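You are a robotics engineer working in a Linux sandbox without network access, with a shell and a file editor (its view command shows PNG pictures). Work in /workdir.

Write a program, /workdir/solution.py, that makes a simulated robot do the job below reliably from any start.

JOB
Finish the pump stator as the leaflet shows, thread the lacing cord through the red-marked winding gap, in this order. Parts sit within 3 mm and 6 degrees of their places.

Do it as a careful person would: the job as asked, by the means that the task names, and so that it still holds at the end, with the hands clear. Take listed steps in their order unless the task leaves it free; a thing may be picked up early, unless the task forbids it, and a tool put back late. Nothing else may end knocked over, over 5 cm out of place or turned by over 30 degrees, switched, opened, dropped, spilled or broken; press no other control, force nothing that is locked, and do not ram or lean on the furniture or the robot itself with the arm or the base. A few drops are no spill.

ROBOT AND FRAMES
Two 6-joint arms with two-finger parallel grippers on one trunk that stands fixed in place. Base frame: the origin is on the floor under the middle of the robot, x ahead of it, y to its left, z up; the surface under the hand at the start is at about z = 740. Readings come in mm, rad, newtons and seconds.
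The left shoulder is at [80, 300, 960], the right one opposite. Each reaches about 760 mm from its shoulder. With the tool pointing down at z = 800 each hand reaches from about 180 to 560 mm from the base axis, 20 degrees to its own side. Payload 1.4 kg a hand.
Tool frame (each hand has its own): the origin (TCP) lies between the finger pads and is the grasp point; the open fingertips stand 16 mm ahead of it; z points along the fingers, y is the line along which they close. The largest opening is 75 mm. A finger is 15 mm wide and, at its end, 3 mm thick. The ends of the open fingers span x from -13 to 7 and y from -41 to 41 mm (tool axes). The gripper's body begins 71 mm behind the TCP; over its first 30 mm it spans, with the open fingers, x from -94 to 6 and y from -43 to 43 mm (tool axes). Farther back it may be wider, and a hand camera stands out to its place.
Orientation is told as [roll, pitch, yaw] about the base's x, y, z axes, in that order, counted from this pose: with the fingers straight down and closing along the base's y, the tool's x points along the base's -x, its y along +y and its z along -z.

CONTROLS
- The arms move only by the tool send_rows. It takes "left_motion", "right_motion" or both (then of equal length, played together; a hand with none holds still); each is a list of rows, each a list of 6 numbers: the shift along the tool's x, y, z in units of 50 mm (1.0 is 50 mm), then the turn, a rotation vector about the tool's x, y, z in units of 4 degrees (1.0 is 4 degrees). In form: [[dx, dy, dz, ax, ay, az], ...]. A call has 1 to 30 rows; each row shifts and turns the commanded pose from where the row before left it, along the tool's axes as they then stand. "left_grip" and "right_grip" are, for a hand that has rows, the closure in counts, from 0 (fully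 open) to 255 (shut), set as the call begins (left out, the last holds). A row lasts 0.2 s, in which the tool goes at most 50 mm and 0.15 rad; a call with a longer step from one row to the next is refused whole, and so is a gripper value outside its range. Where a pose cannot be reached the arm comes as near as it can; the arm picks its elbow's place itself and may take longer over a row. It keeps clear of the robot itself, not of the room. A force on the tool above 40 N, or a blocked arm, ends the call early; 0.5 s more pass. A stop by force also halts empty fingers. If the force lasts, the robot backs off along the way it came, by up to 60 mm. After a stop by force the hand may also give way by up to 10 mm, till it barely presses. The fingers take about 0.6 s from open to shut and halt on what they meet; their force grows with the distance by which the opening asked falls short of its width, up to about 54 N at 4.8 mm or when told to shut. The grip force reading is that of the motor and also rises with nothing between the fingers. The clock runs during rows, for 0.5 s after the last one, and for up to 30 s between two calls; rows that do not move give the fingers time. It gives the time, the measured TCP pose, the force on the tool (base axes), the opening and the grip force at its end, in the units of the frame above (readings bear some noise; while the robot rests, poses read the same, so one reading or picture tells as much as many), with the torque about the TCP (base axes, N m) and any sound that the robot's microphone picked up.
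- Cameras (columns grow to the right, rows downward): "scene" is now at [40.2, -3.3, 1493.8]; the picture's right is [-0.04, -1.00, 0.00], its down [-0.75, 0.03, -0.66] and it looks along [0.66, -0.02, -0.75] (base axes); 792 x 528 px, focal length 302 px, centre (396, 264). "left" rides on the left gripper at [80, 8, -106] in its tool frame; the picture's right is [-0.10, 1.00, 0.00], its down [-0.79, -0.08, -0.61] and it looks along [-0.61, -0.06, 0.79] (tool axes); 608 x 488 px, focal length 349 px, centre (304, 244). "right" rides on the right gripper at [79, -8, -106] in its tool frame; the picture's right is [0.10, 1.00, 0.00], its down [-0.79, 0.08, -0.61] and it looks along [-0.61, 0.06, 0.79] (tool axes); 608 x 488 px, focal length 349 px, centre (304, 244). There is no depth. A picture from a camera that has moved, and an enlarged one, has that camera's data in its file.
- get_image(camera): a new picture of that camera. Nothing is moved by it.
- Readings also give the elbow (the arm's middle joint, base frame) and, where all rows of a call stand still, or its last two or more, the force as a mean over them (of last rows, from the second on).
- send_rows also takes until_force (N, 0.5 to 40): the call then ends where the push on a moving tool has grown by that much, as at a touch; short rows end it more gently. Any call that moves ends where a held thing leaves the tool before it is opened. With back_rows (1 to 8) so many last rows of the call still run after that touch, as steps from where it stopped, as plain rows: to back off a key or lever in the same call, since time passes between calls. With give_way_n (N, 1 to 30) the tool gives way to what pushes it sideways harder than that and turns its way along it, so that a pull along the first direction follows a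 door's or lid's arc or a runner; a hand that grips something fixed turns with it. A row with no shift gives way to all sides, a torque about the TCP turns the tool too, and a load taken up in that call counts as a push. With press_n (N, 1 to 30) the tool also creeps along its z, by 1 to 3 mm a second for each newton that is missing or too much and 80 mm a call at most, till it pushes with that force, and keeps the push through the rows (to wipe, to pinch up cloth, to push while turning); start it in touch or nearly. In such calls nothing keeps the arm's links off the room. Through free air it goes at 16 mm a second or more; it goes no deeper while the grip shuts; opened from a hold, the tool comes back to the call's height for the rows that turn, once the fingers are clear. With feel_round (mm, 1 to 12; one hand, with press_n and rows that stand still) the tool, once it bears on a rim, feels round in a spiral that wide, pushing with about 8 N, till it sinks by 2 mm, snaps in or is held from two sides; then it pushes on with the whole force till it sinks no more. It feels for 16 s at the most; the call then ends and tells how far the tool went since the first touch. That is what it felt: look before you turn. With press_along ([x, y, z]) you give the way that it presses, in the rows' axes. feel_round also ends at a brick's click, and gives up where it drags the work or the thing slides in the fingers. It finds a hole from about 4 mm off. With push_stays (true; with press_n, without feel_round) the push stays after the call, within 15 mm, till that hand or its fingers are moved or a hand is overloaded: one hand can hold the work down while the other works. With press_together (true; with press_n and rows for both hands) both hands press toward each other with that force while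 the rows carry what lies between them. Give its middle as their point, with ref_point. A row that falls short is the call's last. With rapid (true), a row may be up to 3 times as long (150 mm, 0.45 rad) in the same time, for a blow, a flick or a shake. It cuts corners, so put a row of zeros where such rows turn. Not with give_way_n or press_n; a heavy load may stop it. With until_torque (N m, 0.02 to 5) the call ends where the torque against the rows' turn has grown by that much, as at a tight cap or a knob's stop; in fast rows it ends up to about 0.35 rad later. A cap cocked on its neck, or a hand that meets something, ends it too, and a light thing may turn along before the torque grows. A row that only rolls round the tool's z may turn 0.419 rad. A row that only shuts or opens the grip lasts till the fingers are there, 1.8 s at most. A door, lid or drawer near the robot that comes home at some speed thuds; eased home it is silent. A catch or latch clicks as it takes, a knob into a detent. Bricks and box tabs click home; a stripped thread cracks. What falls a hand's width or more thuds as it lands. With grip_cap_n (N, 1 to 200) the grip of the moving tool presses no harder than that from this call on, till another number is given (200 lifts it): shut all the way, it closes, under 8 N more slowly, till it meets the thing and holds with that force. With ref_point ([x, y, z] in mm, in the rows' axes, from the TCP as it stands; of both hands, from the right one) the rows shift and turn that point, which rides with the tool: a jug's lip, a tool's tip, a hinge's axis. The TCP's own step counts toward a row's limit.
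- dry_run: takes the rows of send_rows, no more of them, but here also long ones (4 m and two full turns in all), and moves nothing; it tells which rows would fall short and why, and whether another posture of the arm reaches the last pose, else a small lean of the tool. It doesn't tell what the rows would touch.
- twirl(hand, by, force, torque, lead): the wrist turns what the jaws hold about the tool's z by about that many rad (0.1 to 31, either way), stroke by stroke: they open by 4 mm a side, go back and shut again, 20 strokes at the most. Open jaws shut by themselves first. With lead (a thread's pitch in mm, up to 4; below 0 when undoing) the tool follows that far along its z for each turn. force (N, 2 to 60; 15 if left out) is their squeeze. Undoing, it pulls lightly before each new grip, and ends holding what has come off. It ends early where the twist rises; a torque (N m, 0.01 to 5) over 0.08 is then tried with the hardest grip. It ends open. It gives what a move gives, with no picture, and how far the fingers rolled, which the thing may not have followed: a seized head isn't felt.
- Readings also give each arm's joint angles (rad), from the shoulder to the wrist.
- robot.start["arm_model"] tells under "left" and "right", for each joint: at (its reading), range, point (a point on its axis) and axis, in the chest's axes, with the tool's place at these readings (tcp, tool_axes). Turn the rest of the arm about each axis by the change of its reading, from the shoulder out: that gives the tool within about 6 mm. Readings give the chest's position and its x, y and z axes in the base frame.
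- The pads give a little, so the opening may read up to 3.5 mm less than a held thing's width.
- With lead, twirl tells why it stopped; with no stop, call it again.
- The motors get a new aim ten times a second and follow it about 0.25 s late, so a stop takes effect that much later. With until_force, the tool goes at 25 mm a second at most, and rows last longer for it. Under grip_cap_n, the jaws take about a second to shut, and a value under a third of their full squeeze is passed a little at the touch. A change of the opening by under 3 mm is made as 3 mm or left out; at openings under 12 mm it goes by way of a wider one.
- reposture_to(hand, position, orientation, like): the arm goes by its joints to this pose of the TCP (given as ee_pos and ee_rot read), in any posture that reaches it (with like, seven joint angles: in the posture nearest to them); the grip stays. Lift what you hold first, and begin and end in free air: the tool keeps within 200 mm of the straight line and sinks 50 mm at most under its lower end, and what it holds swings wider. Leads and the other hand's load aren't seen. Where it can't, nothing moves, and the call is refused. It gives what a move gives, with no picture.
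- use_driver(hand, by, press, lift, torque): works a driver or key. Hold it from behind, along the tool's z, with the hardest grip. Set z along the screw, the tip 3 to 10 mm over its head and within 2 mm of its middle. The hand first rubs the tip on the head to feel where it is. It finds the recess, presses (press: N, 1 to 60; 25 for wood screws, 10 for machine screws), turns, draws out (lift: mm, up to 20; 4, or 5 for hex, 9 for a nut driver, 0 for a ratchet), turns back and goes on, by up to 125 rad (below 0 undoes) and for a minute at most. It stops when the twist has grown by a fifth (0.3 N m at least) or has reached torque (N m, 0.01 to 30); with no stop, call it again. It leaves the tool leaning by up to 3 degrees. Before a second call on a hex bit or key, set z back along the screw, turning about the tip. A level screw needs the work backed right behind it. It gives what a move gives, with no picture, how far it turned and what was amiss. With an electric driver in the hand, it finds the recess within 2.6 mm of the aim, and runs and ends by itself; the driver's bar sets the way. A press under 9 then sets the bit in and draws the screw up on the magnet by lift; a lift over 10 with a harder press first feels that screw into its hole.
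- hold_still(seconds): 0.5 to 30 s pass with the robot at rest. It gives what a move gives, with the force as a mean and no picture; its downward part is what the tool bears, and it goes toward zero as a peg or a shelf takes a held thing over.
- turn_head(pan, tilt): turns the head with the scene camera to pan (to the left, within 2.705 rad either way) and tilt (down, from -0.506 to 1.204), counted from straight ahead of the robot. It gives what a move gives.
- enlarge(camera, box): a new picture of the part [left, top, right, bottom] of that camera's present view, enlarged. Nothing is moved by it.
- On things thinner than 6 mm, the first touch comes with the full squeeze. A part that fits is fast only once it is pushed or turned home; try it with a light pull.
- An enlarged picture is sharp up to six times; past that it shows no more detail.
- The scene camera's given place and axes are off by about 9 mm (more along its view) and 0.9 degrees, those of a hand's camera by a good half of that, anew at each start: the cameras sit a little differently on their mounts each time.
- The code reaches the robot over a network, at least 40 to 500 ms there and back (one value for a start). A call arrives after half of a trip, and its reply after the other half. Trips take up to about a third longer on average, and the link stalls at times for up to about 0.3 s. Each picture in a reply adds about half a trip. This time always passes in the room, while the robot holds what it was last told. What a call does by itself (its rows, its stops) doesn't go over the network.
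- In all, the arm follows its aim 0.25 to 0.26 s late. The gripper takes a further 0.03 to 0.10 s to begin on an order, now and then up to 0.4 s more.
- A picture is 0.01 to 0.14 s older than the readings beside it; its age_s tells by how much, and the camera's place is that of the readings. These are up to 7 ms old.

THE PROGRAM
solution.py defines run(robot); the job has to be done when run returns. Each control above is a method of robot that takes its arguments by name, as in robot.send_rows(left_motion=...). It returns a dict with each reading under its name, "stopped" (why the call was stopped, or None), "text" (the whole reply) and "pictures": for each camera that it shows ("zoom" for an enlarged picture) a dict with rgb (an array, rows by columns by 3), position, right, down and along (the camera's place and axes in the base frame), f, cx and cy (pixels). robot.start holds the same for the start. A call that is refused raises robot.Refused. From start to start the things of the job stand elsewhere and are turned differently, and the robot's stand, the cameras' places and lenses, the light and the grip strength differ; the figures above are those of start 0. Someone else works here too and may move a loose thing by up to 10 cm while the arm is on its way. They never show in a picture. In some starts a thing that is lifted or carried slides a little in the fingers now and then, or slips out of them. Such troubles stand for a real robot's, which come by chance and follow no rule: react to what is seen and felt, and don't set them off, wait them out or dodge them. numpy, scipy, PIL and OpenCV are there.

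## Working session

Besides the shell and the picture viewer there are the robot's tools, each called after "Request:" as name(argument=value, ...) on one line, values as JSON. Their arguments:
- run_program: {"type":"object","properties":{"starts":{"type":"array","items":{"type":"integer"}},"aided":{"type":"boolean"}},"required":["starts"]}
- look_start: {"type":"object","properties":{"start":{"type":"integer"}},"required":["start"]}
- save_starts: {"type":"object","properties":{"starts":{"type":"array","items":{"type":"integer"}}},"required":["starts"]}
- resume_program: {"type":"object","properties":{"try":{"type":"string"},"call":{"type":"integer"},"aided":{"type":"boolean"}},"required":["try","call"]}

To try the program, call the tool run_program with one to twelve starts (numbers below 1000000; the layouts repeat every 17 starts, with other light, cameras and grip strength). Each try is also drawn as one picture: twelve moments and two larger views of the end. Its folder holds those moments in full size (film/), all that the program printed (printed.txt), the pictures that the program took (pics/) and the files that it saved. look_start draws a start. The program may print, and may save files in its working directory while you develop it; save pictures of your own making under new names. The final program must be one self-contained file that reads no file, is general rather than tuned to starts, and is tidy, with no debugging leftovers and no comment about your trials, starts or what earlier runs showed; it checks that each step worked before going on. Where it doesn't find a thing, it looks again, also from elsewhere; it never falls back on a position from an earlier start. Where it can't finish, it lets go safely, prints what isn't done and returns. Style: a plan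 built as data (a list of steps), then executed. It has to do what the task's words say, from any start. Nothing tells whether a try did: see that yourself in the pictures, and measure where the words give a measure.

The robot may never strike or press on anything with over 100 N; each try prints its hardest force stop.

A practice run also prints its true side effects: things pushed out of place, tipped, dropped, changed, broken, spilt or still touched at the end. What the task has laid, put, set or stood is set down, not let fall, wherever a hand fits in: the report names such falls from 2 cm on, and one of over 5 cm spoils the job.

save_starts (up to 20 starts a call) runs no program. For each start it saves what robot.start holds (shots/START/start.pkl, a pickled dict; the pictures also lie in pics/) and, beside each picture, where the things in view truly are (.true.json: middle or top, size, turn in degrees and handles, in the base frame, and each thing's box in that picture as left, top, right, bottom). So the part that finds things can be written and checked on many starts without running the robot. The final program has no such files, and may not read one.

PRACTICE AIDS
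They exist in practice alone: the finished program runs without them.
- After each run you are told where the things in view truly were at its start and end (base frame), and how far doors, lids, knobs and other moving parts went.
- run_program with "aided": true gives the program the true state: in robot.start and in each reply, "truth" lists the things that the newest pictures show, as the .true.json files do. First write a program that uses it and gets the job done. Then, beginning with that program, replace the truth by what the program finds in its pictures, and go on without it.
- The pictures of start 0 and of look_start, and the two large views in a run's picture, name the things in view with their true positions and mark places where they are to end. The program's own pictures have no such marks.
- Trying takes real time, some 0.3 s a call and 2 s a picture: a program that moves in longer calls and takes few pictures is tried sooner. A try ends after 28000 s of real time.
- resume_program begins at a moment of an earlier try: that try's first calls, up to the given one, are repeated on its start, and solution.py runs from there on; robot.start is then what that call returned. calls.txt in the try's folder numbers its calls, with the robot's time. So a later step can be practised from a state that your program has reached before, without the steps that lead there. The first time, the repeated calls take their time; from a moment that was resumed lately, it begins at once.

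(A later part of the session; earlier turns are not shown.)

```bash
cd /workdir/dev; mkdir -p bak/c9; cp geom.py vision.py shapes.py body.py arm.py bench.py eyes.py grips.py hands.py work.py lace.py job.py header.txt bak/c9/; ./py build.py /tmp/final.py; sed -n 1,760p /tmp/final.py | cut -c1-150 | head -c 29000
```

```text
unused beside in outline
unused reaches in best_fit
unused dx in slopes_of
unused dy in slopes_of
unused x in favour
unused y in favour
unused rim in balls
unused middle in balls
unused half in balls
unused outward in __init__
unused twist in straight
unused away in standing
unused first in survey
unused lift in find
unused neck in __init__
unused ways in chain
unused hold in carry_out
unused point in examine
unused leading in fingering
unused tilt in bore_poses
unused tools in bore_poses
unused pitch in drawing_way
never used: []
self.? : []
long lines: [515, 2364] lines 2445
"""Finish the pump stator as the leaflet shows, then thread the lacing cord through the red-marked winding gap.

Six wedges go into the open slots, three separators into the groove and three sleeves onto the leads of their colours;
then the bodkin takes the cord through the gap. Things are found by fitting their outlines to pictures, and the
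stator serves as the reference by which the arms' errors are measured. Lengths are in mm. The plan is at the end.
"""

import collections
import contextlib
import functools
import heapq
import itertools

import cv2
import numpy as np
from scipy.spatial.transform import Rotation

# ---------------------------------------------------------------- geometry

X, Y, Z = np.eye(3)
HERE = np.eye(4)
POINTING_DOWN = np.diag([-1.0, 1.0, -1.0])


def rot(vector):
    return cv2.Rodrigues(np.asarray(vector, float))[0]


def rotvec(R):
    return Rotation.from_matrix(R).as_rotvec()


def pose(R=np.eye(3), p=(0, 0, 0)):
    T = np.eye(4)
    T[:3, :3], T[:3, 3] = R, p
    return T


def shift(*p):
    return pose(p=np.ravel(p))


def turn(axis, degrees):
    return pose(rot(np.asarray(axis) * np.radians(degrees)))


def inv(T):
    return pose(T[:3, :3].T, -T[:3, :3].T @ T[:3, 3])


def squared(T):
    """T with the rounding errors taken out of its axes."""
    return pose(Rotation.from_matrix(T[:3, :3]).as_matrix(), T[:3, 3])


def apply(T, points):
    return np.asarray(points, float) @ T[:3, :3].T + T[:3, 3]


def unit(v):
    return v / np.maximum(np.linalg.norm(v, axis=-1, keepdims=True), 1e-9)


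def nudged(T, twist):
    """T shifted by twist[:3] and turned about its own origin by twist[3:], in the outer axes."""
    return pose(rot(twist[3:]) @ T[:3, :3], T[:3, 3] + twist[:3])


def twist_to(A, B):
    return np.r_[B[:3, 3] - A[:3, 3], rotvec(B[:3, :3] @ A[:3, :3].T)]


def apart(A, B):
    """Distance (mm) and angle (degrees) between two poses."""
    twist = twist_to(A, B)
    return np.linalg.norm(twist[:3]), np.degrees(np.linalg.norm(twist[3:]))


def tool_axes(heading, tilt):
    """The tool leaning from straight down by tilt toward heading (degrees), closing level."""
    return turn(Z, heading) @ turn(Y, -tilt) @ pose(POINTING_DOWN)


def headed(way):
    """A frame with x along this way and y level."""
    level = unit(np.cross(Z, way))
    return pose(np.column_stack([way, level, np.cross(way, level)]))


def station(angle, radius=0.0, z=0.0):
    """A frame on the stator: x points outward, y along the circle, z up."""
    return turn(Z, angle) @ shift(radius, 0, z)


def spread(mm, degrees):
    return np.r_[np.ones(3) * mm, np.ones(3) * np.radians(degrees)]


def cross_matrix(v):
    return np.cross(np.eye(3), v)


def leverage(T, point):
    """How a pose at this point, fixed to frame T, moves with a twist in T's own axes."""
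    R = T[:3, :3]
    return np.block([[R, -cross_matrix(point - T[:3, 3]) @ R], [np.zeros((3, 3)), R]])


def box_distance(points, middle, half):
    beyond = np.abs(points - middle) - half
    return np.linalg.norm(np.maximum(beyond, 0), axis=-1) + np.minimum(beyond.max(-1), 0)


def rod_distance(points, a, b, radius):
    a, way = np.asarray(a, float), np.subtract(b, a)
    along = np.clip((points - a) @ way / (way @ way), 0, 1)
    return np.linalg.norm(points - a - along[..., None] * way, axis=-1) - radius


def line(a, b, step):
    return np.linspace(a, b, int(np.linalg.norm(np.subtract(b, a)) / step) + 2)


# ---------------------------------------------------------------- fitting outlines to pictures

# A cue weighs the logarithms of red, green and blue so that the inside of an edge scores high.
DARK, DIM = (-0.6, -0.25, -0.15), (-1.6, -0.2, -0.2)
RED, BLUE, YELLOW = (1.3, -1.3, 0), (-0.8, 0, 0.8), (0, 1.0, -1.0)
COPPER, WHITE, EITHER = (0.8, 0, -0.8), (-0.6, 0, 0.8), (0, 0, 0)


class View:
    """A picture with its camera's pose (x right, y down, z along)."""

    def __init__(self, picture, T=None):
        self.rgb = np.asarray(picture["rgb"])
        self.plain = self.rgb.astype(np.float32)
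        self.log = np.log(self.plain + 12)
        self.f, self.centre = picture["f"], np.array([picture["cx"], picture["cy"]]) - 0.5
        axes = np.column_stack([picture[k] for k in ("right", "down", "along")])
        self.told = pose(Rotation.from_matrix(axes).as_matrix(), picture["position"])
        self.T = self.told if T is None else T
        self.size = np.array(self.rgb.shape[1::-1])
        self.screens, self.blurred = [], {}

    def project(self, points):
        local = apply(inv(self.T), points)
        depth = np.maximum(local[..., 2], 1.0)
        return self.centre + self.f * local[..., :2] / depth[..., None], depth

    def ray(self, pixel):
        xy = (np.asarray(pixel, float) - self.centre) / self.f
        return unit(np.concatenate([xy, np.ones_like(xy[..., :1])], -1) @ self.T[:3, :3].T)

    def at_height(self, pixel, z):
        ray, eye = self.ray(pixel), self.T[:3, 3]
        return eye + ray * ((z - eye[2]) / ray[..., 2])[..., None]

    def frames(self, points, border=4):
        pixels, depth = self.project(points)
        return ((pixels > border) & (pixels < self.size - 1 - border)).all(-1) & (depth > 20)

    def shows(self, points):
        shown = self.frames(points)
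        for screen in self.screens:
            shown[shown] = ~hidden(points[shown], self.T[:3, 3], screen)
        return shown


def hidden(points, eye, solid):
    """Which of the points have something solid on the way to the eye."""
    if not len(points):
        return np.zeros(0, bool)
    span = np.linalg.norm(eye - points, axis=1)
    steps = np.r_[np.arange(2, 20, 1.5), np.arange(20, 150, 3.0), np.arange(150, 420, 9.0)]
    steps = steps[steps < span.max() - 20]
    spots = points[:, None] + unit(eye - points)[:, None] * steps[:, None]
    return (solid(spots.reshape(-1, 3)).reshape(spots.shape[:2]) & (steps < span[:, None] - 20)).any(1)


def sample(image, pixels):
    flat = pixels.reshape(-1, pixels.shape[-2], 2).astype(np.float32)
    values = cv2.remap(image, flat, None, cv2.INTER_LINEAR, borderMode=cv2.BORDER_REPLICATE)
    return values.reshape(pixels.shape[:-1] + image.shape[2:])


def edge(a, b, outward, cue, step=1.5):
    """Rows of point, direction, outward direction and cue along a straight edge."""
    a, b = np.asarray(a, float), np.asarray(b, float)
    count = max(1, int(np.linalg.norm(b - a) / step))
    points = a + (b - a) * ((np.arange(count) + 0.5) / count)[:, None]
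    return np.hstack([points, np.tile(np.r_[unit(b - a), outward, cue], (count, 1))])


def arc(radius, z, outward, cue, step, span=(0, 360), centre=(0, 0)):
    """The same along a level arc; outward is given as (radial, upward)."""
    count = max(1, int(np.radians(span[1] - span[0]) * radius / step))
    angles = np.radians(span[0] + (span[1] - span[0]) * (np.arange(count) + 0.5) / count)
    radial = np.c_[np.cos(angles), np.sin(angles), np.zeros(count)]
    return np.hstack([radial * radius + np.r_[centre, z], np.cross(Z, radial),
                      radial * outward[0] + Z * outward[1], np.tile(cue, (count, 1))])


def moved(T, edges):
    R = T[:3, :3]
    return np.hstack([apply(T, edges[:, :3]), edges[:, 3:6] @ R.T, edges[:, 6:9] @ R.T, edges[:, 9:]])


def flanks(eye, centre, radius, low, high, cue, step=1.5):
    """The two contour lines of an upright cylinder."""
    toward = np.r_[eye[:2] - centre[:2], 0]
    lean = radius / np.linalg.norm(toward)
    rows = []
    for side in (-1, 1):
        normal = unit(toward) * lean + side * np.cross(Z, unit(toward)) * np.sqrt(max(1 - lean ** 2, 0))
        foot = np.r_[centre[:2], 0] + normal * radius
        rows.append(edge(foot + Z * low, foot + Z * high, normal, cue, step))
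    return np.vstack(rows)


def contour(corners, eye, cue, steps=(1.2, 0.6)):
    """The contour of the convex body with these corners; steps are for long and for short edges."""
    middle = corners.mean(0)
    sight = unit(middle - eye)
    across = unit(np.cross(sight, (0.31, 0.52, 0.8)))
    rays = corners - eye
    flat = np.c_[rays @ across, rays @ np.cross(sight, across)] / (rays @ sight)[:, None]
    ring = corners[cv2.convexHull((flat * 1000).astype(np.float32), returnPoints=False)[:, 0]]
    rows = []
    for a, b in zip(ring, np.roll(ring, -1, 0)):
        outward = unit(np.cross(a - eye, b - eye))
        rows.append(edge(a, b, outward * np.sign(outward @ (a - middle)), cue, steps[int(np.linalg.norm(b - a) < 12)]))
    return np.vstack(rows)


def outline(pieces, eye, cue):
    """The outline of several convex bodies together."""
    contours = [contour(corners, eye, cue) for corners in pieces]
    rows = np.vstack(contours)
    beside = rows[:, :3] + 0.15 * rows[:, 6:9] - eye
    return rows[~np.any([(beside @ each[:, 6:9].T < 0).all(1) for each in contours], 0)]


def image_edges(view, edges):
    """Pixels of edge points and their outward unit normals in the picture."""
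    pixels, depth = view.project(edges[:, :3])
    along = unit(view.project(edges[:, :3] + 0.1 * edges[:, 3:6])[0] - pixels)
    normals = np.c_[along[:, 1], -along[:, 0]]
    outward = view.project(edges[:, :3] + 0.1 * edges[:, 6:9])[0] - pixels
    return pixels, normals * np.where((normals * outward).sum(1) < 0, -1, 1)[:, None], depth


def contrast(difference, cues):
    """How well a step in colour (inside less outside) suits each edge's cue."""
    signed = np.einsum("n...c,nc->n...", difference, cues)
    unsigned = np.abs(difference).mean(-1)
    free = ~cues.any(1).reshape((-1,) + (1,) * (signed.ndim - 1))
    return np.maximum(np.where(free, unsigned, signed), 0)


def saturated(strength):
    return strength / (strength + 0.25)


def falls(profile):
    """The drop from inside to outside at each place along profiles across edges."""
    return (2 * (profile[:, 2:-4] + profile[:, 1:-5] - profile[:, 4:-2] - profile[:, 5:-1])
            + profile[:, :-6] - profile[:, 6:]) / 5


def seek_edges(view, edges, reach):
    """For each edge point, the offset (pixels) to the likeliest step within reach, and its strength."""
    pixels, normals, _ = image_edges(view, edges)
    pitch = max(0.5, reach / 12)
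    half = int(np.ceil(reach / pitch)) + 18
    offsets = np.arange(-half, half + 1) * pitch
    along = np.c_[normals[:, 1], -normals[:, 0]]
    lines = pixels[:, None] + normals[:, None] * offsets[:, None]
    profile = sum(sample(view.plain, lines + along[:, None] * k) for k in (-2, -1, 0, 1, 2)) / 5
    steps = contrast(falls(np.log(profile + 12)), edges[:, 9:])
    # The soft border of a shadow goes on falling to both sides; a true edge does not.
    steps = saturated(np.maximum(steps[:, 10:-10] - np.minimum(steps[:, :-20], steps[:, 20:]), 0))
    profile, offsets = profile[:, 10:-10], offsets[13:-13]
    here = steps[:, 4:-4]
    merit = here * (here >= steps[:, 3:-5]) * (here > steps[:, 5:-3]) * np.exp(-0.5 * (offsets[4:-4] / (0.6 * reach)) ** 2)
    rows, best = np.arange(len(edges)), merit.argmax(1) + 4
    strength = np.where(merit.max(1) > 0, steps[rows, best], 0)
    # Logarithms draw an edge toward its darker side, so its exact place is read from plain values.
    drops = falls(profile)
    drops = np.einsum("nkc,nc->nk", drops, unit(drops[rows, best]))
    for _ in range(3):
        best = best - 1 + np.argmax([drops[rows, best + k] for k in (-1, 0, 1)], 0)
    a, b, c = (drops[rows, best + k] for k in (-1, 0, 1))
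    fine = 0.5 * (a - c) / np.minimum(a - 2 * b + c, -1e-6)
    return offsets[best] + np.clip(fine, -0.5, 0.5) * pitch, strength


def seen_edges(shape, T, view):
    """The edges of a shape at pose T that the view shows, in the shape's frame."""
    eye = apply(inv(T), view.T[:3, 3])
    edges = shape.edges(eye)
    endwise = np.abs((unit(eye - edges[:, :3]) * edges[:, 3:6]).sum(1))
    edges = edges[endwise < (0.95 if (endwise < 0.95).mean() > 0.5 else 0.998)]
    return edges[view.shows(apply(T, edges[:, :3]))]


# A fitted pose, the share of its edges that were found, their number, the pose's covariance,
# and a finer measure than the share by which to compare fits.
Fit = collections.namedtuple("Fit", "T share count covariance merit", defaults=(0.0, 0, None, 0.0))


def refine(shape, views, T, doubt, reaches=(10, 6, 4, 2.5, 2), prior=None):
    """Pull the shape's edges onto the pictures' edges; doubt tells how far it may stray from prior."""
    prior = T if prior is None else prior
    stiffness = np.diag(1 / doubt ** 2) if doubt.ndim == 1 else np.linalg.inv(doubt)
    result = Fit(T)
    for reach in reaches:
        matches = []
        for view in views:
            local = seen_edges(shape, T, view)
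            if len(local) >= 4:
                edges = moved(T, local)
                pixels, normals, _ = image_edges(view, edges)
                offsets, strength = seek_edges(view, edges, reach)
                matches.append((view, local[:, :3], normals, (pixels * normals).sum(1) + offsets, strength))
        if not matches:
            return result
        strength = np.concatenate([match[4] for match in matches])
        for scale in (reach, reach / 2, reach / 3, max(reach / 5, 0.5)):
            rows, misses = [], []
            for view, local, normals, found, _ in matches:
                points = apply(T, local)
                pixels, depth = view.project(points)
                lean = -(normals * (pixels - view.centre)).sum(1) / view.f
                push = (np.c_[normals, lean] @ view.T[:3, :3].T) * (view.f / depth)[:, None]
                rows.append(np.hstack([push, np.cross(points - T[:3, 3], push)]))
                misses.append(found - (pixels * normals).sum(1))
            rows, misses = np.vstack(rows), np.concatenate(misses)
            weights = np.where(strength > 0.15, strength, 0) / (1 + (misses / scale) ** 2) ** 2
            weights = weights / max(1.5, reach / 2) ** 2
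            normal = rows.T @ (rows * weights[:, None]) + stiffness
            T = nudged(T, np.linalg.solve(normal, rows.T @ (misses * weights) + stiffness @ twist_to(T, prior)))
        good = (strength > 0.2) & (np.abs(misses) < 1.2)
        merit = (np.minimum(strength / 0.4, 1) / (1 + misses ** 2)).sum() / (len(misses) + 4)
        result = Fit(T, good.mean(), int(good.sum()), np.linalg.inv(normal), merit)
    return result


def slide(shape, view, T, reach, blur=1.5):
    """Shift the shape across the picture, by up to reach pixels, to where its edges suit best."""
    edges = seen_edges(shape, T, view)
    if len(edges) < 8:
        return 0.0, T
    edges = moved(T, edges[::len(edges) // 250 + 1])
    pixels, normals, depth = image_edges(view, edges)
    if blur not in view.blurred:
        view.blurred[blur] = cv2.GaussianBlur(view.log, (0, 0), blur * 0.7)
    smooth = view.blurred[blur]
    steps = np.arange(-reach, reach + 1, blur * 1.3)
    shifts = np.stack(np.meshgrid(steps, steps), -1).reshape(-1, 2)
    spots, across = pixels[:, None] + shifts, normals[:, None] * blur * 1.2
    suits = saturated(contrast(sample(smooth, spots - across) - sample(smooth, spots + across), edges[:, 9:]))
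    score = suits.mean(0) * (1 - 0.15 * (shifts ** 2).sum(1) / reach ** 2)
    best = score.argmax()
    middle = pixels.mean(0)
    way = (view.ray(middle + shifts[best]) - view.ray(middle)) * depth.mean()
    return score[best], shift(way) @ T


def best_fit(shape, views, guesses, stray, prior, doubt, keep=3):
    """Slide the guesses over the first view by up to stray mm, and refine the best of them."""
    view = views[0]
    reach = float(np.clip(stray * view.f / np.linalg.norm(prior[:3, 3] - view.T[:3, 3]), 6, 150))
    blur = max(1.5, reach / 26)
    slid = sorted((slide(shape, view, guess, reach, blur) for guess in guesses), key=lambda s: -s[0])
    reaches = (5 * blur, 3.5 * blur, 2.5 * blur, 4, 2.5, 2)
    fits = [refine(shape, views, guess, doubt, reaches, prior) for _, guess in slid[:keep]]
    return max(fits, key=lambda fit: fit.merit, default=Fit(prior))


def locate(shape, views, T, doubt, tries=1, keep=3):
    """Find the shape near pose T, from so many guesses."""
    covariance = np.diag(doubt ** 2) if doubt.ndim == 1 else doubt
    sight = unit(T[:3, 3] - views[0].T[:3, 3])
    chance = np.random.default_rng(len(views) + tries)
    guesses = [T]
    for depth in np.linspace(-2, 2, tries - 1) * np.sqrt(sight @ covariance[:3, :3] @ sight):
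        guesses.append(nudged(T, np.r_[sight * depth, chance.multivariate_normal(np.zeros(6), covariance)[3:]]))
    return best_fit(shape, views, guesses, 2.5 * np.sqrt(np.diag(covariance)[:3].max()), T, doubt, keep)


def slopes_of(view, cue):
    """How steeply the cue falls in each of 16 directions, at half the picture's size and with a margin."""
    smooth = cv2.GaussianBlur(view.log @ np.float32(cue), (0, 0), 1.5)
    dx, dy = (cv2.Sobel(smooth, cv2.CV_32F, k, 1 - k)[::2, ::2] / 2 for k in (1, 0))
    return [np.pad(saturated(np.maximum(-dx * float(np.cos(a)) - dy * float(np.sin(a)), 0)), 150) for a in np.arange(16) * np.pi / 8]


def scan(view, slopes, edges, middle, count):
    """The scores and level shifts with which these edges suit the picture best, in an upright strip of it round their middle."""
    edges = edges[::len(edges) // 90 + 1]
    pixels, normals, _ = image_edges(view, edges)
    centre = view.project(middle)[0]
    left, right = (np.clip(centre[0] + np.array([-0.12, 0.12]) * view.size[0], 0, view.size[0]) / 2).astype(int)
    score = np.zeros((view.size[1] // 2, right - left), np.float32)
    ways = np.round(np.arctan2(normals[:, 1], normals[:, 0]) * 8 / np.pi).astype(int) % 16
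    for (column, row), way in zip(np.clip((pixels - centre) / 2 + 150, 0, 300).round().astype(int), ways):
        score += slopes[way][row:row + len(score), column + left:column + right]
    rows, columns = np.nonzero(score == cv2.dilate(score, np.ones((15, 15), np.uint8)))
    return [(score[rows[k], columns[k]] / len(ways), view.at_height((2 * (left + columns[k]), 2 * rows[k]), middle[2]) - middle)
            for k in np.argsort(-score[rows, columns])[:count]]


# ---------------------------------------------------------------- the stator and its parts

BENCH = -95.0


class Stator:
    """Its frame has the origin in the middle of the stack's top and x toward the open slots."""

    PITCH = 22.5
    BORE, TOOTH, OUTSIDE = 40.9, 6.23, 75.0
    RING = (50.0, 70.0, 16.0, 31.0)
    SLOT, WEDGE_TOP, WEDGE_REST = 44.4, 11.0, 9.0
    GROOVE, GROOVE_FLOOR, GROOVE_PLAY = 60.0, 18.5, 1.25
    LEAD, COLLAR_TOP, LEAD_TOP, COLLAR, WIRE = 66.0, 39.0, 93.0, 4.25, 1.4
    LEADS = {"blue": 112.5, "yellow": 90.0, "red": 67.5}
    OPEN_SLOTS = (-56.25, -33.75, -11.25, 11.25, 33.75, 56.25)
    POCKETS = (22.5, -22.5, -67.5)
    TIES = (45, 0, -45, -90, 135, 157.5, 180, -157.5)
    GAP, KNOT = -135.0, (-63.0, -33.0, 24.0)
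    MARK = (4.55, 16.5, 62.0)
    POSTS = (180, 60, -60)
    TIE = (1.8, 49.0, 71.0, 32.0)

    def __init__(self):
        self.spots = np.vstack([line(station(angle, self.LEAD, 36)[:3, 3], station(angle, self.LEAD, 92)[:3, 3], 3)
                                for angle in self.LEADS.values()])
        self.wedged = {a for a in np.arange(-168.75, 180, self.PITCH) if a not in self.OPEN_SLOTS}

    def solid(self, points):
        x, y, z = points.T
        radius, angle = np.hypot(x, y), np.degrees(np.arctan2(y, x))
        beside = np.abs(np.radians(angle % self.PITCH - self.PITCH / 2)) * radius
        inner, outer, low, high = self.RING
        stack = (z < -0.3) & (radius > self.BORE + 0.8) & (radius < self.OUTSIDE - 0.4)
        ring = ((radius - (inner + outer) / 2) / 10.8) ** 4 + ((z - (low + high) / 2) / 8.3) ** 4 < 1
        legs = (z > 0) & (z < high - 5) & (radius > 48.5) & (radius < 61) & (beside < 4.3 + np.maximum(z - 8, 0) / 2)
        wedges = (z < self.WEDGE_TOP - 0.4) & (np.abs(radius - self.SLOT) < 1.2) & (beside < 4.2)
        return stack | ring | legs | (wedges & np.isin(self.slot_of(points), list(self.wedged)))

    def distance(self, points):
        flat = np.c_[np.hypot(points[:, 0], points[:, 1]), points[:, 2]]
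        found = [box_distance(flat, (58, -45), (17, 45)), box_distance(flat, (60, 23.5), (6.5, 4)) - 4.5,
                 box_distance(flat, (54, 8), (7, 8)), box_distance(flat, (47, -91), (47, 4))]
        found += [box_distance(apply(inv(station(angle)), points), (85, 0, -58), (12, 10, 35)) for angle in self.POSTS]
        found.append(self.lead_distance(points))
        found.append(np.where(np.isin(self.slot_of(points), list(self.wedged)),
                              box_distance(flat, (self.SLOT, 0), (1.6, self.WEDGE_TOP)), np.inf))
        return np.min(found, 0)

    def lead_distance(self, points):
        feet = [station(angle, self.LEAD)[:3, 3] for angle in self.LEADS.values()]
        return np.min([rod_distance(points, foot + Z * 31, foot + Z * top, radius)
                       for foot in feet for top, radius in ((self.LEAD_TOP - 1.5, 1.5), (36, self.COLLAR))], 0)

    def slot_of(self, points):
        return (np.degrees(np.arctan2(points[:, 1], points[:, 0])) // self.PITCH + 0.5) * self.PITCH

    def features(self, eye):
        def facing(T, sign):
            return sign * apply(inv(T), eye)[0] > 0.3 * np.linalg.norm(eye[:2] - T[:2, 3])

        for angle in np.arange(0, 360, self.PITCH):
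            T, w = station(angle, self.BORE), self.TOOTH
            if facing(T, -1):
                yield "tooth top", moved(T, edge((0, 1 - w, 0), (0, w - 1, 0), Z, DARK, 1.2))
                for side in (-1, 1):
                    yield "tooth side", moved(T, edge((0, side * w, -1), (0, side * w, -25), side * Y, DIM, 2))
        for angle in self.wedged:
            T = station(angle, self.SLOT)
            yield "wedge", moved(T, box_edges(apply(inv(T), eye), (1.5, 4.5), 2, self.WEDGE_TOP, RED, foot=False))
        for colour, angle in self.LEADS.items():
            centre = station(angle, self.LEAD)[:3, 3]
            cue = {"blue": BLUE, "yellow": (-1.0, 1.4, -0.3), "red": (0.4, -1.4, 1.0)}[colour]
            yield "collar", flanks(eye, centre, self.COLLAR, self.COLLAR_TOP - 7, self.COLLAR_TOP - 1, cue, 0.7)
            yield "lead", flanks(eye, centre, self.WIRE, self.COLLAR_TOP + 3, self.LEAD_TOP - 2, EITHER, 2)
            away = unit(np.r_[centre[:2] - eye[:2], 0]) * np.sign(eye[2] - self.LEAD_TOP)
            top, across = centre + Z * self.LEAD_TOP + away * 0.8, np.cross(Z, away) * 0.5
            yield "lead top", edge(top - across, top + across, Z + away, EITHER, 0.2)
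        half, drop, start = self.MARK
        for radius, sign in ((self.OUTSIDE + 0.1, 1), (self.BORE - 0.1, -1)):
            T = station(self.GAP, radius)
            if facing(T, sign):
                for side in (-1, 1):
                    yield f"mark{sign}", moved(T, edge((0, side * half, -1), (0, side * half, 1 - drop), side * Y, RED, 1))
                yield f"mark foot{sign}", moved(T, edge((0, 1 - half, -drop), (0, half - 1, -drop), -Z, RED, 0.4))
        if eye[2] > 15:
            T = station(self.GAP)
            yield "mark end", moved(T, edge((start, 1 - half, 0), (start, half - 1, 0), -X, RED, 0.6))
            for side in (-1, 1):
                yield "mark top", moved(T, edge((start + 1, side * half, 0), (74, side * half, 0), side * Y, RED, 1))
            rim = arc(self.OUTSIDE, 0, (1, 0), EITHER, 3)
            yield "rim", rim[(unit(eye - rim[:, :3]) * rim[:, 6:9]).sum(1) < 0]
        for angle in self.TIES:
            T = station(angle)
            half, inner, outer, top = self.TIE
            sight = unit(apply(inv(T), eye) - (60, 0, top))
            for side in (-1, 1):
                if sight[2] > 0.3 and abs(sight[1]) < 1.2 * sight[2]:
                    yield f"tie top {angle} {side}", moved(T, edge((56, side * half, top), (64, side * half, top), side * Y, WHITE, 1.2))
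                for radius, sign in ((inner, -1), (outer, 1)):
                    if sign * sight[0] > 0.6:
                        yield f"tie{sign} {angle} {side}", moved(T, edge((radius, side * half, 20), (radius, side * half, 27), side * Y, WHITE, 1.2))
        if np.hypot(*eye[:2]) > self.OUTSIDE + 5:
            yield "stack", flanks(eye, np.zeros(3), self.OUTSIDE, -25, -1, EITHER, 1.5)

    def edges(self, eye):
        rows = np.vstack([rows for _, rows in self.features(eye)])
        return rows[~hidden(rows[:, :3], eye, self.solid)]


def box_edges(eye, half, low, high, cue, foot=True, trim=0.8, step=1.5):
    """The contour of an upright box."""
    lows, highs = np.r_[-half[0], -half[1], low], np.r_[half[0], half[1], high]
    rows = []
    for along in range(3):
        i, j = (along + 1) % 3, (along + 2) % 3
        for si in (-1, 1):
            for sj in (-1, 1):
                corner = np.where(np.eye(3)[i] * si + np.eye(3)[j] * sj > 0, highs, lows)
                on_foot = along != 2 and corner[2] == low
                if ((eye[i] - corner[i]) * si > 0) != ((eye[j] - corner[j]) * sj > 0) and (foot or not on_foot):
                    a, b = corner.copy(), corner.copy()
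                    a[along], b[along] = lows[along] + trim, highs[along] - trim
                    rows.append(edge(a, b, np.eye(3)[i] * si + np.eye(3)[j] * sj, cue, step))
    return np.vstack(rows) if rows else np.zeros((0, 12))


def level_ring(half, z):
    return np.array([(x * half[0], y * half[1], z) for x in (-1, 1) for y in (-1, 1)])


class Part:
    """A loose part. Its frame has the origin at the end that goes in first, and z along its length.

    In its rack, which is RACK high, that end stands FOOT over the bench. SHOWN is the stretch that shows when it is in place.
    It may lie at any of the ROLLS; LOOKALIKES are the turns that can't be told from afar then. A search is SURE at that rating.
    """

    TURNS, ROLLS, LOOKALIKES, CORD, SURE = (0, 180), (0,), (HERE, turn(Z, 90)), np.inf, 0.45
    seated = lost = False

    def __init__(self, T, racked=False):
        self.T, self.racked = T, racked
        self.middle = Z * self.LENGTH / 2
        self.half = np.r_[self.HALF, self.LENGTH / 2]
        self.spots = np.vstack([line(corner, corner + Z * self.LENGTH, 4) for corner in level_ring(self.HALF, 0)])

    @classmethod
    def symmetries(cls):
        return [flip @ turn(Z, angle) for flip in (HERE, shift(Z * cls.LENGTH) @ turn(X, 180)) for angle in cls.TURNS]

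    def twins(self):
        """The poses that this part may be taken to have; one from a rack keeps its sides as they are."""
        return [self.T] if self.racked else [self.T @ S for S in self.symmetries()]

    def edges(self, eye):
        return contour(self.CORNERS, eye, self.CUE)

    def distance(self, points):
        return box_distance(points, self.middle, self.half)

    @classmethod
    def lying(cls, roll=0):
        """Its pose when it lies level with its middle at the origin and its leading end toward x."""
        return turn(Y, -90) @ turn(Z, roll) @ shift(-Z * cls.LENGTH / 2)

    def favour(self, view, T):
        """What else in a picture speaks for this pose."""
        return 0.0

    @property
    def centre(self):
        return apply(self.T, self.middle)

    def spine(self, low, high):
        return line(Z * low, Z * high, 3)


class Wedge(Part):
    NAME, CUE, HALF, LENGTH = "slot wedge", (1.0, -1.4, 0), (1.5, 4.5), 62.0
    FOOT, RACK, SHOWN = 8.0, 28.0, (55, 62)
    CORNERS = np.vstack([level_ring((1, 3.5), 0), level_ring(HALF, 2), level_ring(HALF, 60), level_ring((1, 3.5), 62)])


class Sleeve(Part):
    HALF, LENGTH = (3.8, 3.8), 45.0
    FOOT, RACK, SHOWN, LOOKALIKES = 20.0, 20.0, (10, 45), (HERE,)
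    CORNERS = np.array([station(angle, radius, z)[:3, 3] for angle in range(0, 360, 15)
                        for radius, z in ((3.4, 0), (3.82, 0.4), (3.82, 44.6), (3.4, 45))])

    def edges(self, eye):
        return contour(self.CORNERS, eye, self.CUE, (1.5, 0.3))

    def twins(self):
        return [T @ turn(Z, angle) for T in super().twins()[::2] for angle in range(0, 360, 15)]

    def distance(self, points):
        return box_distance(np.c_[np.hypot(points[:, 0], points[:, 1]), points[:, 2]], (0, 22.5), (3.8, 22.5))


class BlueSleeve(Sleeve):
    NAME, CUE, COLOUR = "blue sleeve", BLUE, "blue"


class YellowSleeve(Sleeve):
    NAME, CUE, COLOUR, SURE = "yellow sleeve", YELLOW, "yellow", 0.36


class RedSleeve(Sleeve):
    NAME, CUE, COLOUR, SURE = "red sleeve", RED, "red", 0.55


class Separator(Part):
    """A thin sheet, bent round a centre that lies on its -x."""

    NAME, CUE, HALF, LENGTH = "phase separator", (-1.0, 2.0, -1.0), (0.5, 17.0), 28.0
    FOOT, RACK, SHOWN = 12.0, 20.0, (20, 28)
    RADIUS, SPAN, TURNS, SURE = 60.0, 16.3, (0,), 0.3
    # Their rack goes on in a plate with the bodkin's two rests: middles, from the last separator, and half sizes.
    RACK_END = (((-1, 31, 10), (25, 7, 10)), ((-1, 82, 2), (14, 44, 2)), ((-1, 77, 7), (10, 3, 7)), ((-1, 117, 7), (10, 3, 7)))

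    def __init__(self, T, racked=False):
        super().__init__(T, ra
```

```bash
cd /workdir/dev; cat arm.py bench.py | head -c 29500
```

```text
from body import *

# ---------------------------------------------------------------- moving an arm


class Trouble(Exception):
    """A step did not work out."""


class Unreachable(Trouble):
    """An arm can't get to where it is wanted; nothing has moved."""


class Lost(Trouble):
    """A part is not where it should be."""

    def __init__(self, part):
        super().__init__(f"the {part.NAME} is not where it should be")
        self.part = part


class Arm:
    """An arm's readings, the joint angles it was last told, and what is known of its errors."""

    WIDEST = 75.0
    PLAY = np.radians([0.1, 0.06, 0.06, 0.12, 0.18, 0.2])

    def __init__(self, robot, name):
        self.robot, self.name = robot, name
        first, shoulder = np.add(robot.start["arm_model"][name]["point"][:2], robot.start["chest position"])
        self.on_base = Linkage(shift(first[0], first[1], shoulder[2]))
        self.linkage = Linkage(self.on_base.root)
        self.gripper = Gripper(np.sign(first[1]))
        self.offsets, self.untrimmed = np.zeros(6), None
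        self.note(robot.start)
        self.told = self.read.copy()
        picture = robot.start["pictures"][name]
        self.mount = inv(self.tool) @ View(picture).told
        self.lens = picture["f"], np.array(picture["rgb"].shape[1::-1])
        self.held = self.hold = self.in_hand = self.expected = self.partner = self.stopped = None

    def note(self, reply):
        R = Rotation.from_euler("xyz", reply[self.name + "_ee_rot"]).as_matrix() @ POINTING_DOWN
        self.read = self.on_base.solve(pose(R, reply[self.name + "_ee_pos"]))[0]
        self.opening = reply[self.name + "_opening"]
        self.force = np.array(reply.get(self.name + "_mean force", reply[self.name + "_wrist_force"]))

    @property
    def joints(self):
        return self.read + self.offsets

    @property
    def tool(self):
        return self.linkage.tool(self.joints)

    @property
    def aim(self):
        """Where the tool would be if the joints did just as they were told."""
        return self.linkage.tool(self.told + self.offsets)

    @property
    def lag(self):
        return twist_to(self.tool, self.aim)[:3]

    @property
    def camera(self):
        return self.tool @ self.mount

    def joints_for(self, T):
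        return self.linkage.solve(T)[0]

    def spare(self, T):
        return self.linkage.spare(T, self.offsets)

    def limbs(self, joints):
        frames = self.linkage.frames(joints)
        elbow, wrist, hand = (frames[k][:3, 3] for k in (2, 3, 4))
        return frames[-1], [(elbow, wrist, 38), (wrist, hand, 52)]

    def balls(self, joints, opening, carrying=True):
        """The tool's pose, and rows of centre and radius that cover forearm, hand and load."""
        T, limbs = self.limbs(joints)
        hand = self.gripper.balls(opening)
        rows = [np.c_[apply(T, hand[:, :3]), hand[:, 3]]]
        rows += [np.insert(line(a, b, 25), 3, radius, 1) for a, b, radius in limbs]
        if self.held and carrying:
            rows.append(np.insert(apply(T @ self.in_hand, self.held.spots), 3, 0, 1))
        return T, np.vstack(rows)

    def distance(self, points, joints, opening):
        T, limbs = self.limbs(joints)
        found = np.min([rod_distance(points, *limb) for limb in limbs], 0)
        local = apply(inv(T), points)
        rough = np.linalg.norm(local - (0, 0, -70), axis=1) - 140
        near = rough < 30
        rough[near] = self.gripper.distance(local[near], opening)
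        return np.minimum(found, rough)

    def follow(self, path, opening=None, **options):
        """Run through these true joint angles, one row each; False if something stopped the arm."""
        if opening is not None:
            options[self.name + "_grip"] = int(np.clip(round(255 * (1 - opening / self.WIDEST)), 0, 255))
        for first in range(0, len(path), 30):
            chunk = np.array(path[first:first + 30]) - self.offsets
            poses = [self.linkage.tool(joints) for joints in [self.told, *chunk]]
            steps = [inv(a) @ b for a, b in zip(poses, poses[1:])]
            rows = [[*(step[:3, 3] / 50), *(np.degrees(rotvec(step[:3, :3])) / 4)] for step in steps]
            reply = self.robot.send_rows(**{self.name + "_motion": rows}, **options)
            trailing = self.told - self.read
            for arm in (self, self.partner):
                arm.note(reply)
            self.stopped = reply["stopped"] or ("out of reach" if "out of reach" in reply["text"] else None)
            self.told = self.read + trailing * (not reply["stopped"]) if self.stopped else chunk[-1]
            for arm in (self, self.partner):
                if arm.held and arm.opening < arm.hold.width / 3 - 0.4:
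                    raise Lost(arm.held)
            if self.stopped:
                return False
        return True

    def swing(self, start, goal, step=36.0):
        """Joint angles on the straight way between two postures, a row apart."""
        samples = [self.linkage.tool(joints) for joints in np.linspace(start, goal, 6)]
        gaps = np.array([apart(a, b) for a, b in zip(samples, samples[1:])])
        rows = 5 * max((gaps / (step, min(step / 5, 7.5))).max(), np.abs(goal - start).max() / 5 / 0.14)
        return list(np.linspace(start, goal, int(rows) + 2)[1:])

    def straight(self, start, goal, step=12.0):
        """Joint angles on the straight way between two tool poses."""
        distance, angle = apart(start, goal)
        rows = int(max(distance / step, angle / min(step / 2, 7))) + 1
        twist = twist_to(start, goal)
        return [self.joints_for(nudged(start, twist * (k + 1) / rows)) for k in range(rows)]

    def glide(self, goal, step=12.0, pause=3, **options):
        path = self.straight(self.aim, goal, step)
        return self.follow(path + path[-1:] * pause, **options)

    def rest(self, rows=1, **options):
        return self.follow([self.told + self.offsets] * rows, **options)

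    @property
    def trimmed(self):
        return self.untrimmed is not None

    def trim(self, T):
        """Correct the arm's place by T, for the neighbourhood of this posture."""
        if not self.trimmed:
            self.untrimmed = self.linkage.root
        self.linkage.root = squared(T @ self.linkage.root)

    def untrim(self):
        if self.trimmed:
            self.linkage.root, self.untrimmed = self.untrimmed, None

    def keep(self, part, hold):
        self.held, self.hold = part, hold
        self.in_hand = self.expected = inv(hold.T)

    def let_go(self, gape):
        self.held = None
        self.rest(4, opening=self.hold.width + gape)

    def sensitivity(self, point):
        """How a pose seen at this point shifts with each joint's offset and with the camera's mount."""
        frames = self.linkage.frames(self.joints)
        columns = []
        for T, axis in zip(frames, self.linkage.AXES):
            axis = T[:3, :3] @ axis
            columns.append(np.r_[np.cross(axis, point - T[:3, 3]), axis])
        return np.hstack([np.array(columns).T, leverage(frames[-1], point)])


class Calibration:
    """A Kalman filter over the robot's place at the stator, its joint offsets and its camera mounts."""

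    def __init__(self, arms):
        self.slices = {arm: slice(6 + 12 * k, 18 + 12 * k) for k, arm in enumerate(arms)}
        each = np.r_[np.radians([1.0, 1.0, 1.0, 2.5, 2.5, 2.5]), spread(6, 0.5)]
        self.P = np.diag(np.r_[12, 12, 3, np.radians([0.01, 0.01, 1.0]), each, each] ** 2)

    def move_base(self, T):
        for arm in self.slices:
            arm.linkage.root = T @ arm.linkage.root
            if arm.trimmed:
                arm.untrimmed = T @ arm.untrimmed

    def set_mount(self, arm, mount, covariance):
        arm.mount = mount
        block = slice(self.slices[arm].start + 6, self.slices[arm].stop)
        self.P[block, block] = covariance + np.diag(spread(0.3, 0.05) ** 2)

    def model(self, arm, point):
        H = np.zeros((6, len(self.P)))
        H[:, self.slices[arm]] = arm.sensitivity(point)
        H[:, :6] = np.eye(6)
        H[:3, 3:6] = -cross_matrix(point)
        play = H[:, self.slices[arm]][:, :6] * arm.PLAY
        return H, play @ play.T + np.diag(spread(0.5, 0.1) ** 2)

    def doubt(self, arm, point):
        """The covariance of where this arm's camera would see a pose that is fixed to the bench."""
        H, noise = self.model(arm, point)
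        return H @ self.P @ H.T + noise

    def learn(self, arm, seen, covariance):
        """Take in a sighting of the stator, given in the camera's frame."""
        total = np.zeros(len(self.P))
        for _ in range(3):
            found = arm.camera @ seen
            H, noise = self.model(arm, found[:3, 3])
            gain = self.P @ H.T @ np.linalg.inv(H @ self.P @ H.T + noise + 4 * covariance)
            change = gain @ (twist_to(found, HERE) + H @ total) - total
            total += change
            self.move_base(nudged(HERE, change[:6]))
            for each, block in self.slices.items():
                each.offsets = each.offsets + change[block][:6]
                each.mount = nudged(HERE, change[block][6:]) @ each.mount
        self.P = (np.eye(len(self.P)) - gain @ H) @ self.P
        joints = np.arange(6) + self.slices[arm].start
        self.P[joints, joints] += (0.3 * arm.PLAY) ** 2
from arm import *

# ---------------------------------------------------------------- the bench: what stands where, and ways round it


class Bench:
    """Everything is told in the stator's frame."""

    WALL = 125.0
    PARKED = np.radians([35, 5, 88, 87, 0, 0])
    DETOURS = ((50, 0), (25, 50), (110, 20), (70, 110), (190, 50), (0, 70), (150, 160))

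    def __init__(self, robot):
        self.robot = robot
        self.arms = [Arm(robot, "left"), Arm(robot, "right")]
        self.arms[0].partner, self.arms[1].partner = self.arms[::-1]
        self.calibration = Calibration(self.arms)
        self.stator = Stator()
        self.parts, self.racks = [], {}
        self.chance = np.random.default_rng(0)

    def parked(self, arm):
        return self.PARKED * (arm.gripper.side, 1, 1, 1, 1, 1)

    @property
    def boxes(self):
        """The middles and half sizes of the boxes that make up the racks."""
        return [box for rack in self.racks.values() for box in rack]

    @property
    def holder(self):
        return next((arm for arm in self.arms if arm.held), None)

    def standing(self, without=()):
        away = [*without, *(arm.held for arm in self.arms)]
        return [part for part in self.parts if part not in away and not part.lost]

    def gap(self, balls, without=()):
        """From these balls to the nearest thing on the bench, as far as that is under 30 mm."""
        points, radii = balls[:, :3], balls[:, 3]
        gap = min(30, (np.minimum(points[:, 2] - BENCH, self.WALL - points[:, 0]) - radii).min())
        things = [(self.stator.distance, HERE, np.zeros(3), (97, 97, 95))] if self.stator not in without else []
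        things += [(part.distance, part.T, part.middle, part.half + 2) for part in self.standing(without)]
        things += [(None, HERE, *box) for box in self.boxes]
        for measure, T, middle, half in things:
            near = (np.abs(points - apply(T, middle)) - np.abs(T[:3, :3]) @ half).max(1) < gap + radii
            if near.any():
                local = apply(inv(T), points[near])
                gap = min(gap, ((measure(local) if measure else box_distance(local, middle, half)) - radii[near]).min())
        return gap

    def clearance(self, arm, joints, opening=None, without=(), carrying=True):
        """The least gap between this arm, in this posture, and the things on the bench."""
        opening = arm.opening if opening is None else opening
        T, balls = arm.balls(joints, opening, carrying)
        gap = self.gap(balls, without)
        if arm.held and carrying:
            gap = min(gap, arm.held.CORD - np.linalg.norm(apply(T @ arm.in_hand, Z * arm.held.LENGTH) - Stator.KNOT))
        spots = np.vstack([self.stator.spots] + [apply(part.T, part.spots) for part in self.standing(without)
                                                 if np.linalg.norm(part.centre - T[:3, 3]) < 200])
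        return min(gap, arm.gripper.distance(apply(inv(T), spots), opening).min() - 1.5)

    def elbow_room(self, arm, joints, others=None, openings=None):
        """The least gap between the two arms."""
        other = arm.partner
        sides = list(zip((arm, other), (joints, other.joints if others is None else others),
                         openings or (arm.opening, other.opening)))
        gaps = []
        for first, second in (sides, sides[::-1]):
            balls = first[0].balls(*first[1:], carrying=openings is None)[1]
            gaps.append((second[0].distance(balls[:, :3], *second[1:]) - balls[:, 3]).min())
        return min(gaps)

    def route(self, arm, goal):
        """A short clear way by the joints from where the arm is told to be to the goal, or None."""
        start = arm.told + arm.offsets
        gap = min(14, 0.7 * min(self.clearance(arm, start), self.clearance(arm, goal)) - 0.5)
        room = min(25, 0.7 * min(self.elbow_room(arm, start), self.elbow_room(arm, goal)) - 0.5)
        tools = [shift(Z * lift) @ arm.linkage.tool(end) @ shift(-Z * back) for end in (start, goal) for lift, back in self.DETOURS]
        tools = np.array(tools + [nudged(T, self.chance.normal(0, spread(35, 20))) for T in tools * 8])
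        stops = np.vstack([start, goal, self.parked(arm), arm.joints_for(tools)[arm.spare(tools) > 2]])
        lengths = np.abs((stops[:, None] - stops) * (3, 3, 2, 1, 1, 0.5)).max(-1) + 0.3

        def free(joints):
            return self.clearance(arm, joints) > gap and self.elbow_room(arm, joints) > room

        queue, done = [(lengths[0, 1], 0, [0])], set()
        for _ in range(1500):
            while queue and queue[0][2][-1] in done:
                heapq.heappop(queue)
            if not queue:
                break
            _, length, way = heapq.heappop(queue)
            if way[1:] and not free(stops[way[-1]]):
                done.add(way[-1])
            elif not way[1:] or all(map(free, self.chance.permutation(arm.swing(*stops[way[-2:]], 12)))):
                if way[-1] == 1:
                    log("route", way, _, gap, room)
                    return [joints for a, b in zip(stops[way], stops[way[1:]]) for joints in arm.swing(a, b) + [b]][:-1]
                done.add(way[-1])
                for k, step in enumerate(lengths[way[-1]]):
                    heapq.heappush(queue, (length + step + (k != 1) * 1.5 * lengths[k, 1], length + step, way + [k]))
        return None

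    def park(self, arm):
        self.travel(arm, self.parked(arm))

    def withdraw(self, arm):
        """Take a hand away from whatever it is near, by the roomiest straight way."""
        if self.clearance(arm, arm.joints) > 15 and self.elbow_room(arm, arm.joints) > 25:
            return
        back, outward = -arm.tool[:3, 2], unit(arm.tool[:3, 3] * (1, 1, 0))

        def room(way):
            tools = np.array([shift(way * distance) @ arm.tool for distance in range(5, 56, 10)])
            gaps = [min(self.clearance(arm, joints), self.elbow_room(arm, joints), 8) for joints in arm.joints_for(tools)]
            return sum(gaps) + min(arm.spare(tools).min(), 0)

        way = max((Z, back, unit(Z + back), outward, unit(Z - outward)), key=room)
        arm.glide(shift(way * 55) @ arm.tool, 6)

    def travel(self, arm, goal, opening=None, insist=True):
        """Take the arm to these joint angles, sending the other arm aside if it is in the way."""
        other = arm.partner
        if opening is None and np.abs(arm.told + arm.offsets - goal).max() < 0.01:
            return
        movable = insist and not other.held and np.abs(other.joints - self.parked(other)).max() > 0.1
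        path = None if movable and self.elbow_room(arm, goal) < 70 else self.route(arm, goal)
        if path is None and movable:
            self.travel(other, self.parked(other), insist=False)
            path = self.route(arm, goal)
        if path is None:
            raise Unreachable(f"no clear way for the {arm.name} arm")
        arm.untrim()
        if not arm.follow(path + [goal] * 4, opening):
            raise Trouble(f"the {arm.name} arm was stopped: {arm.stopped}")
```

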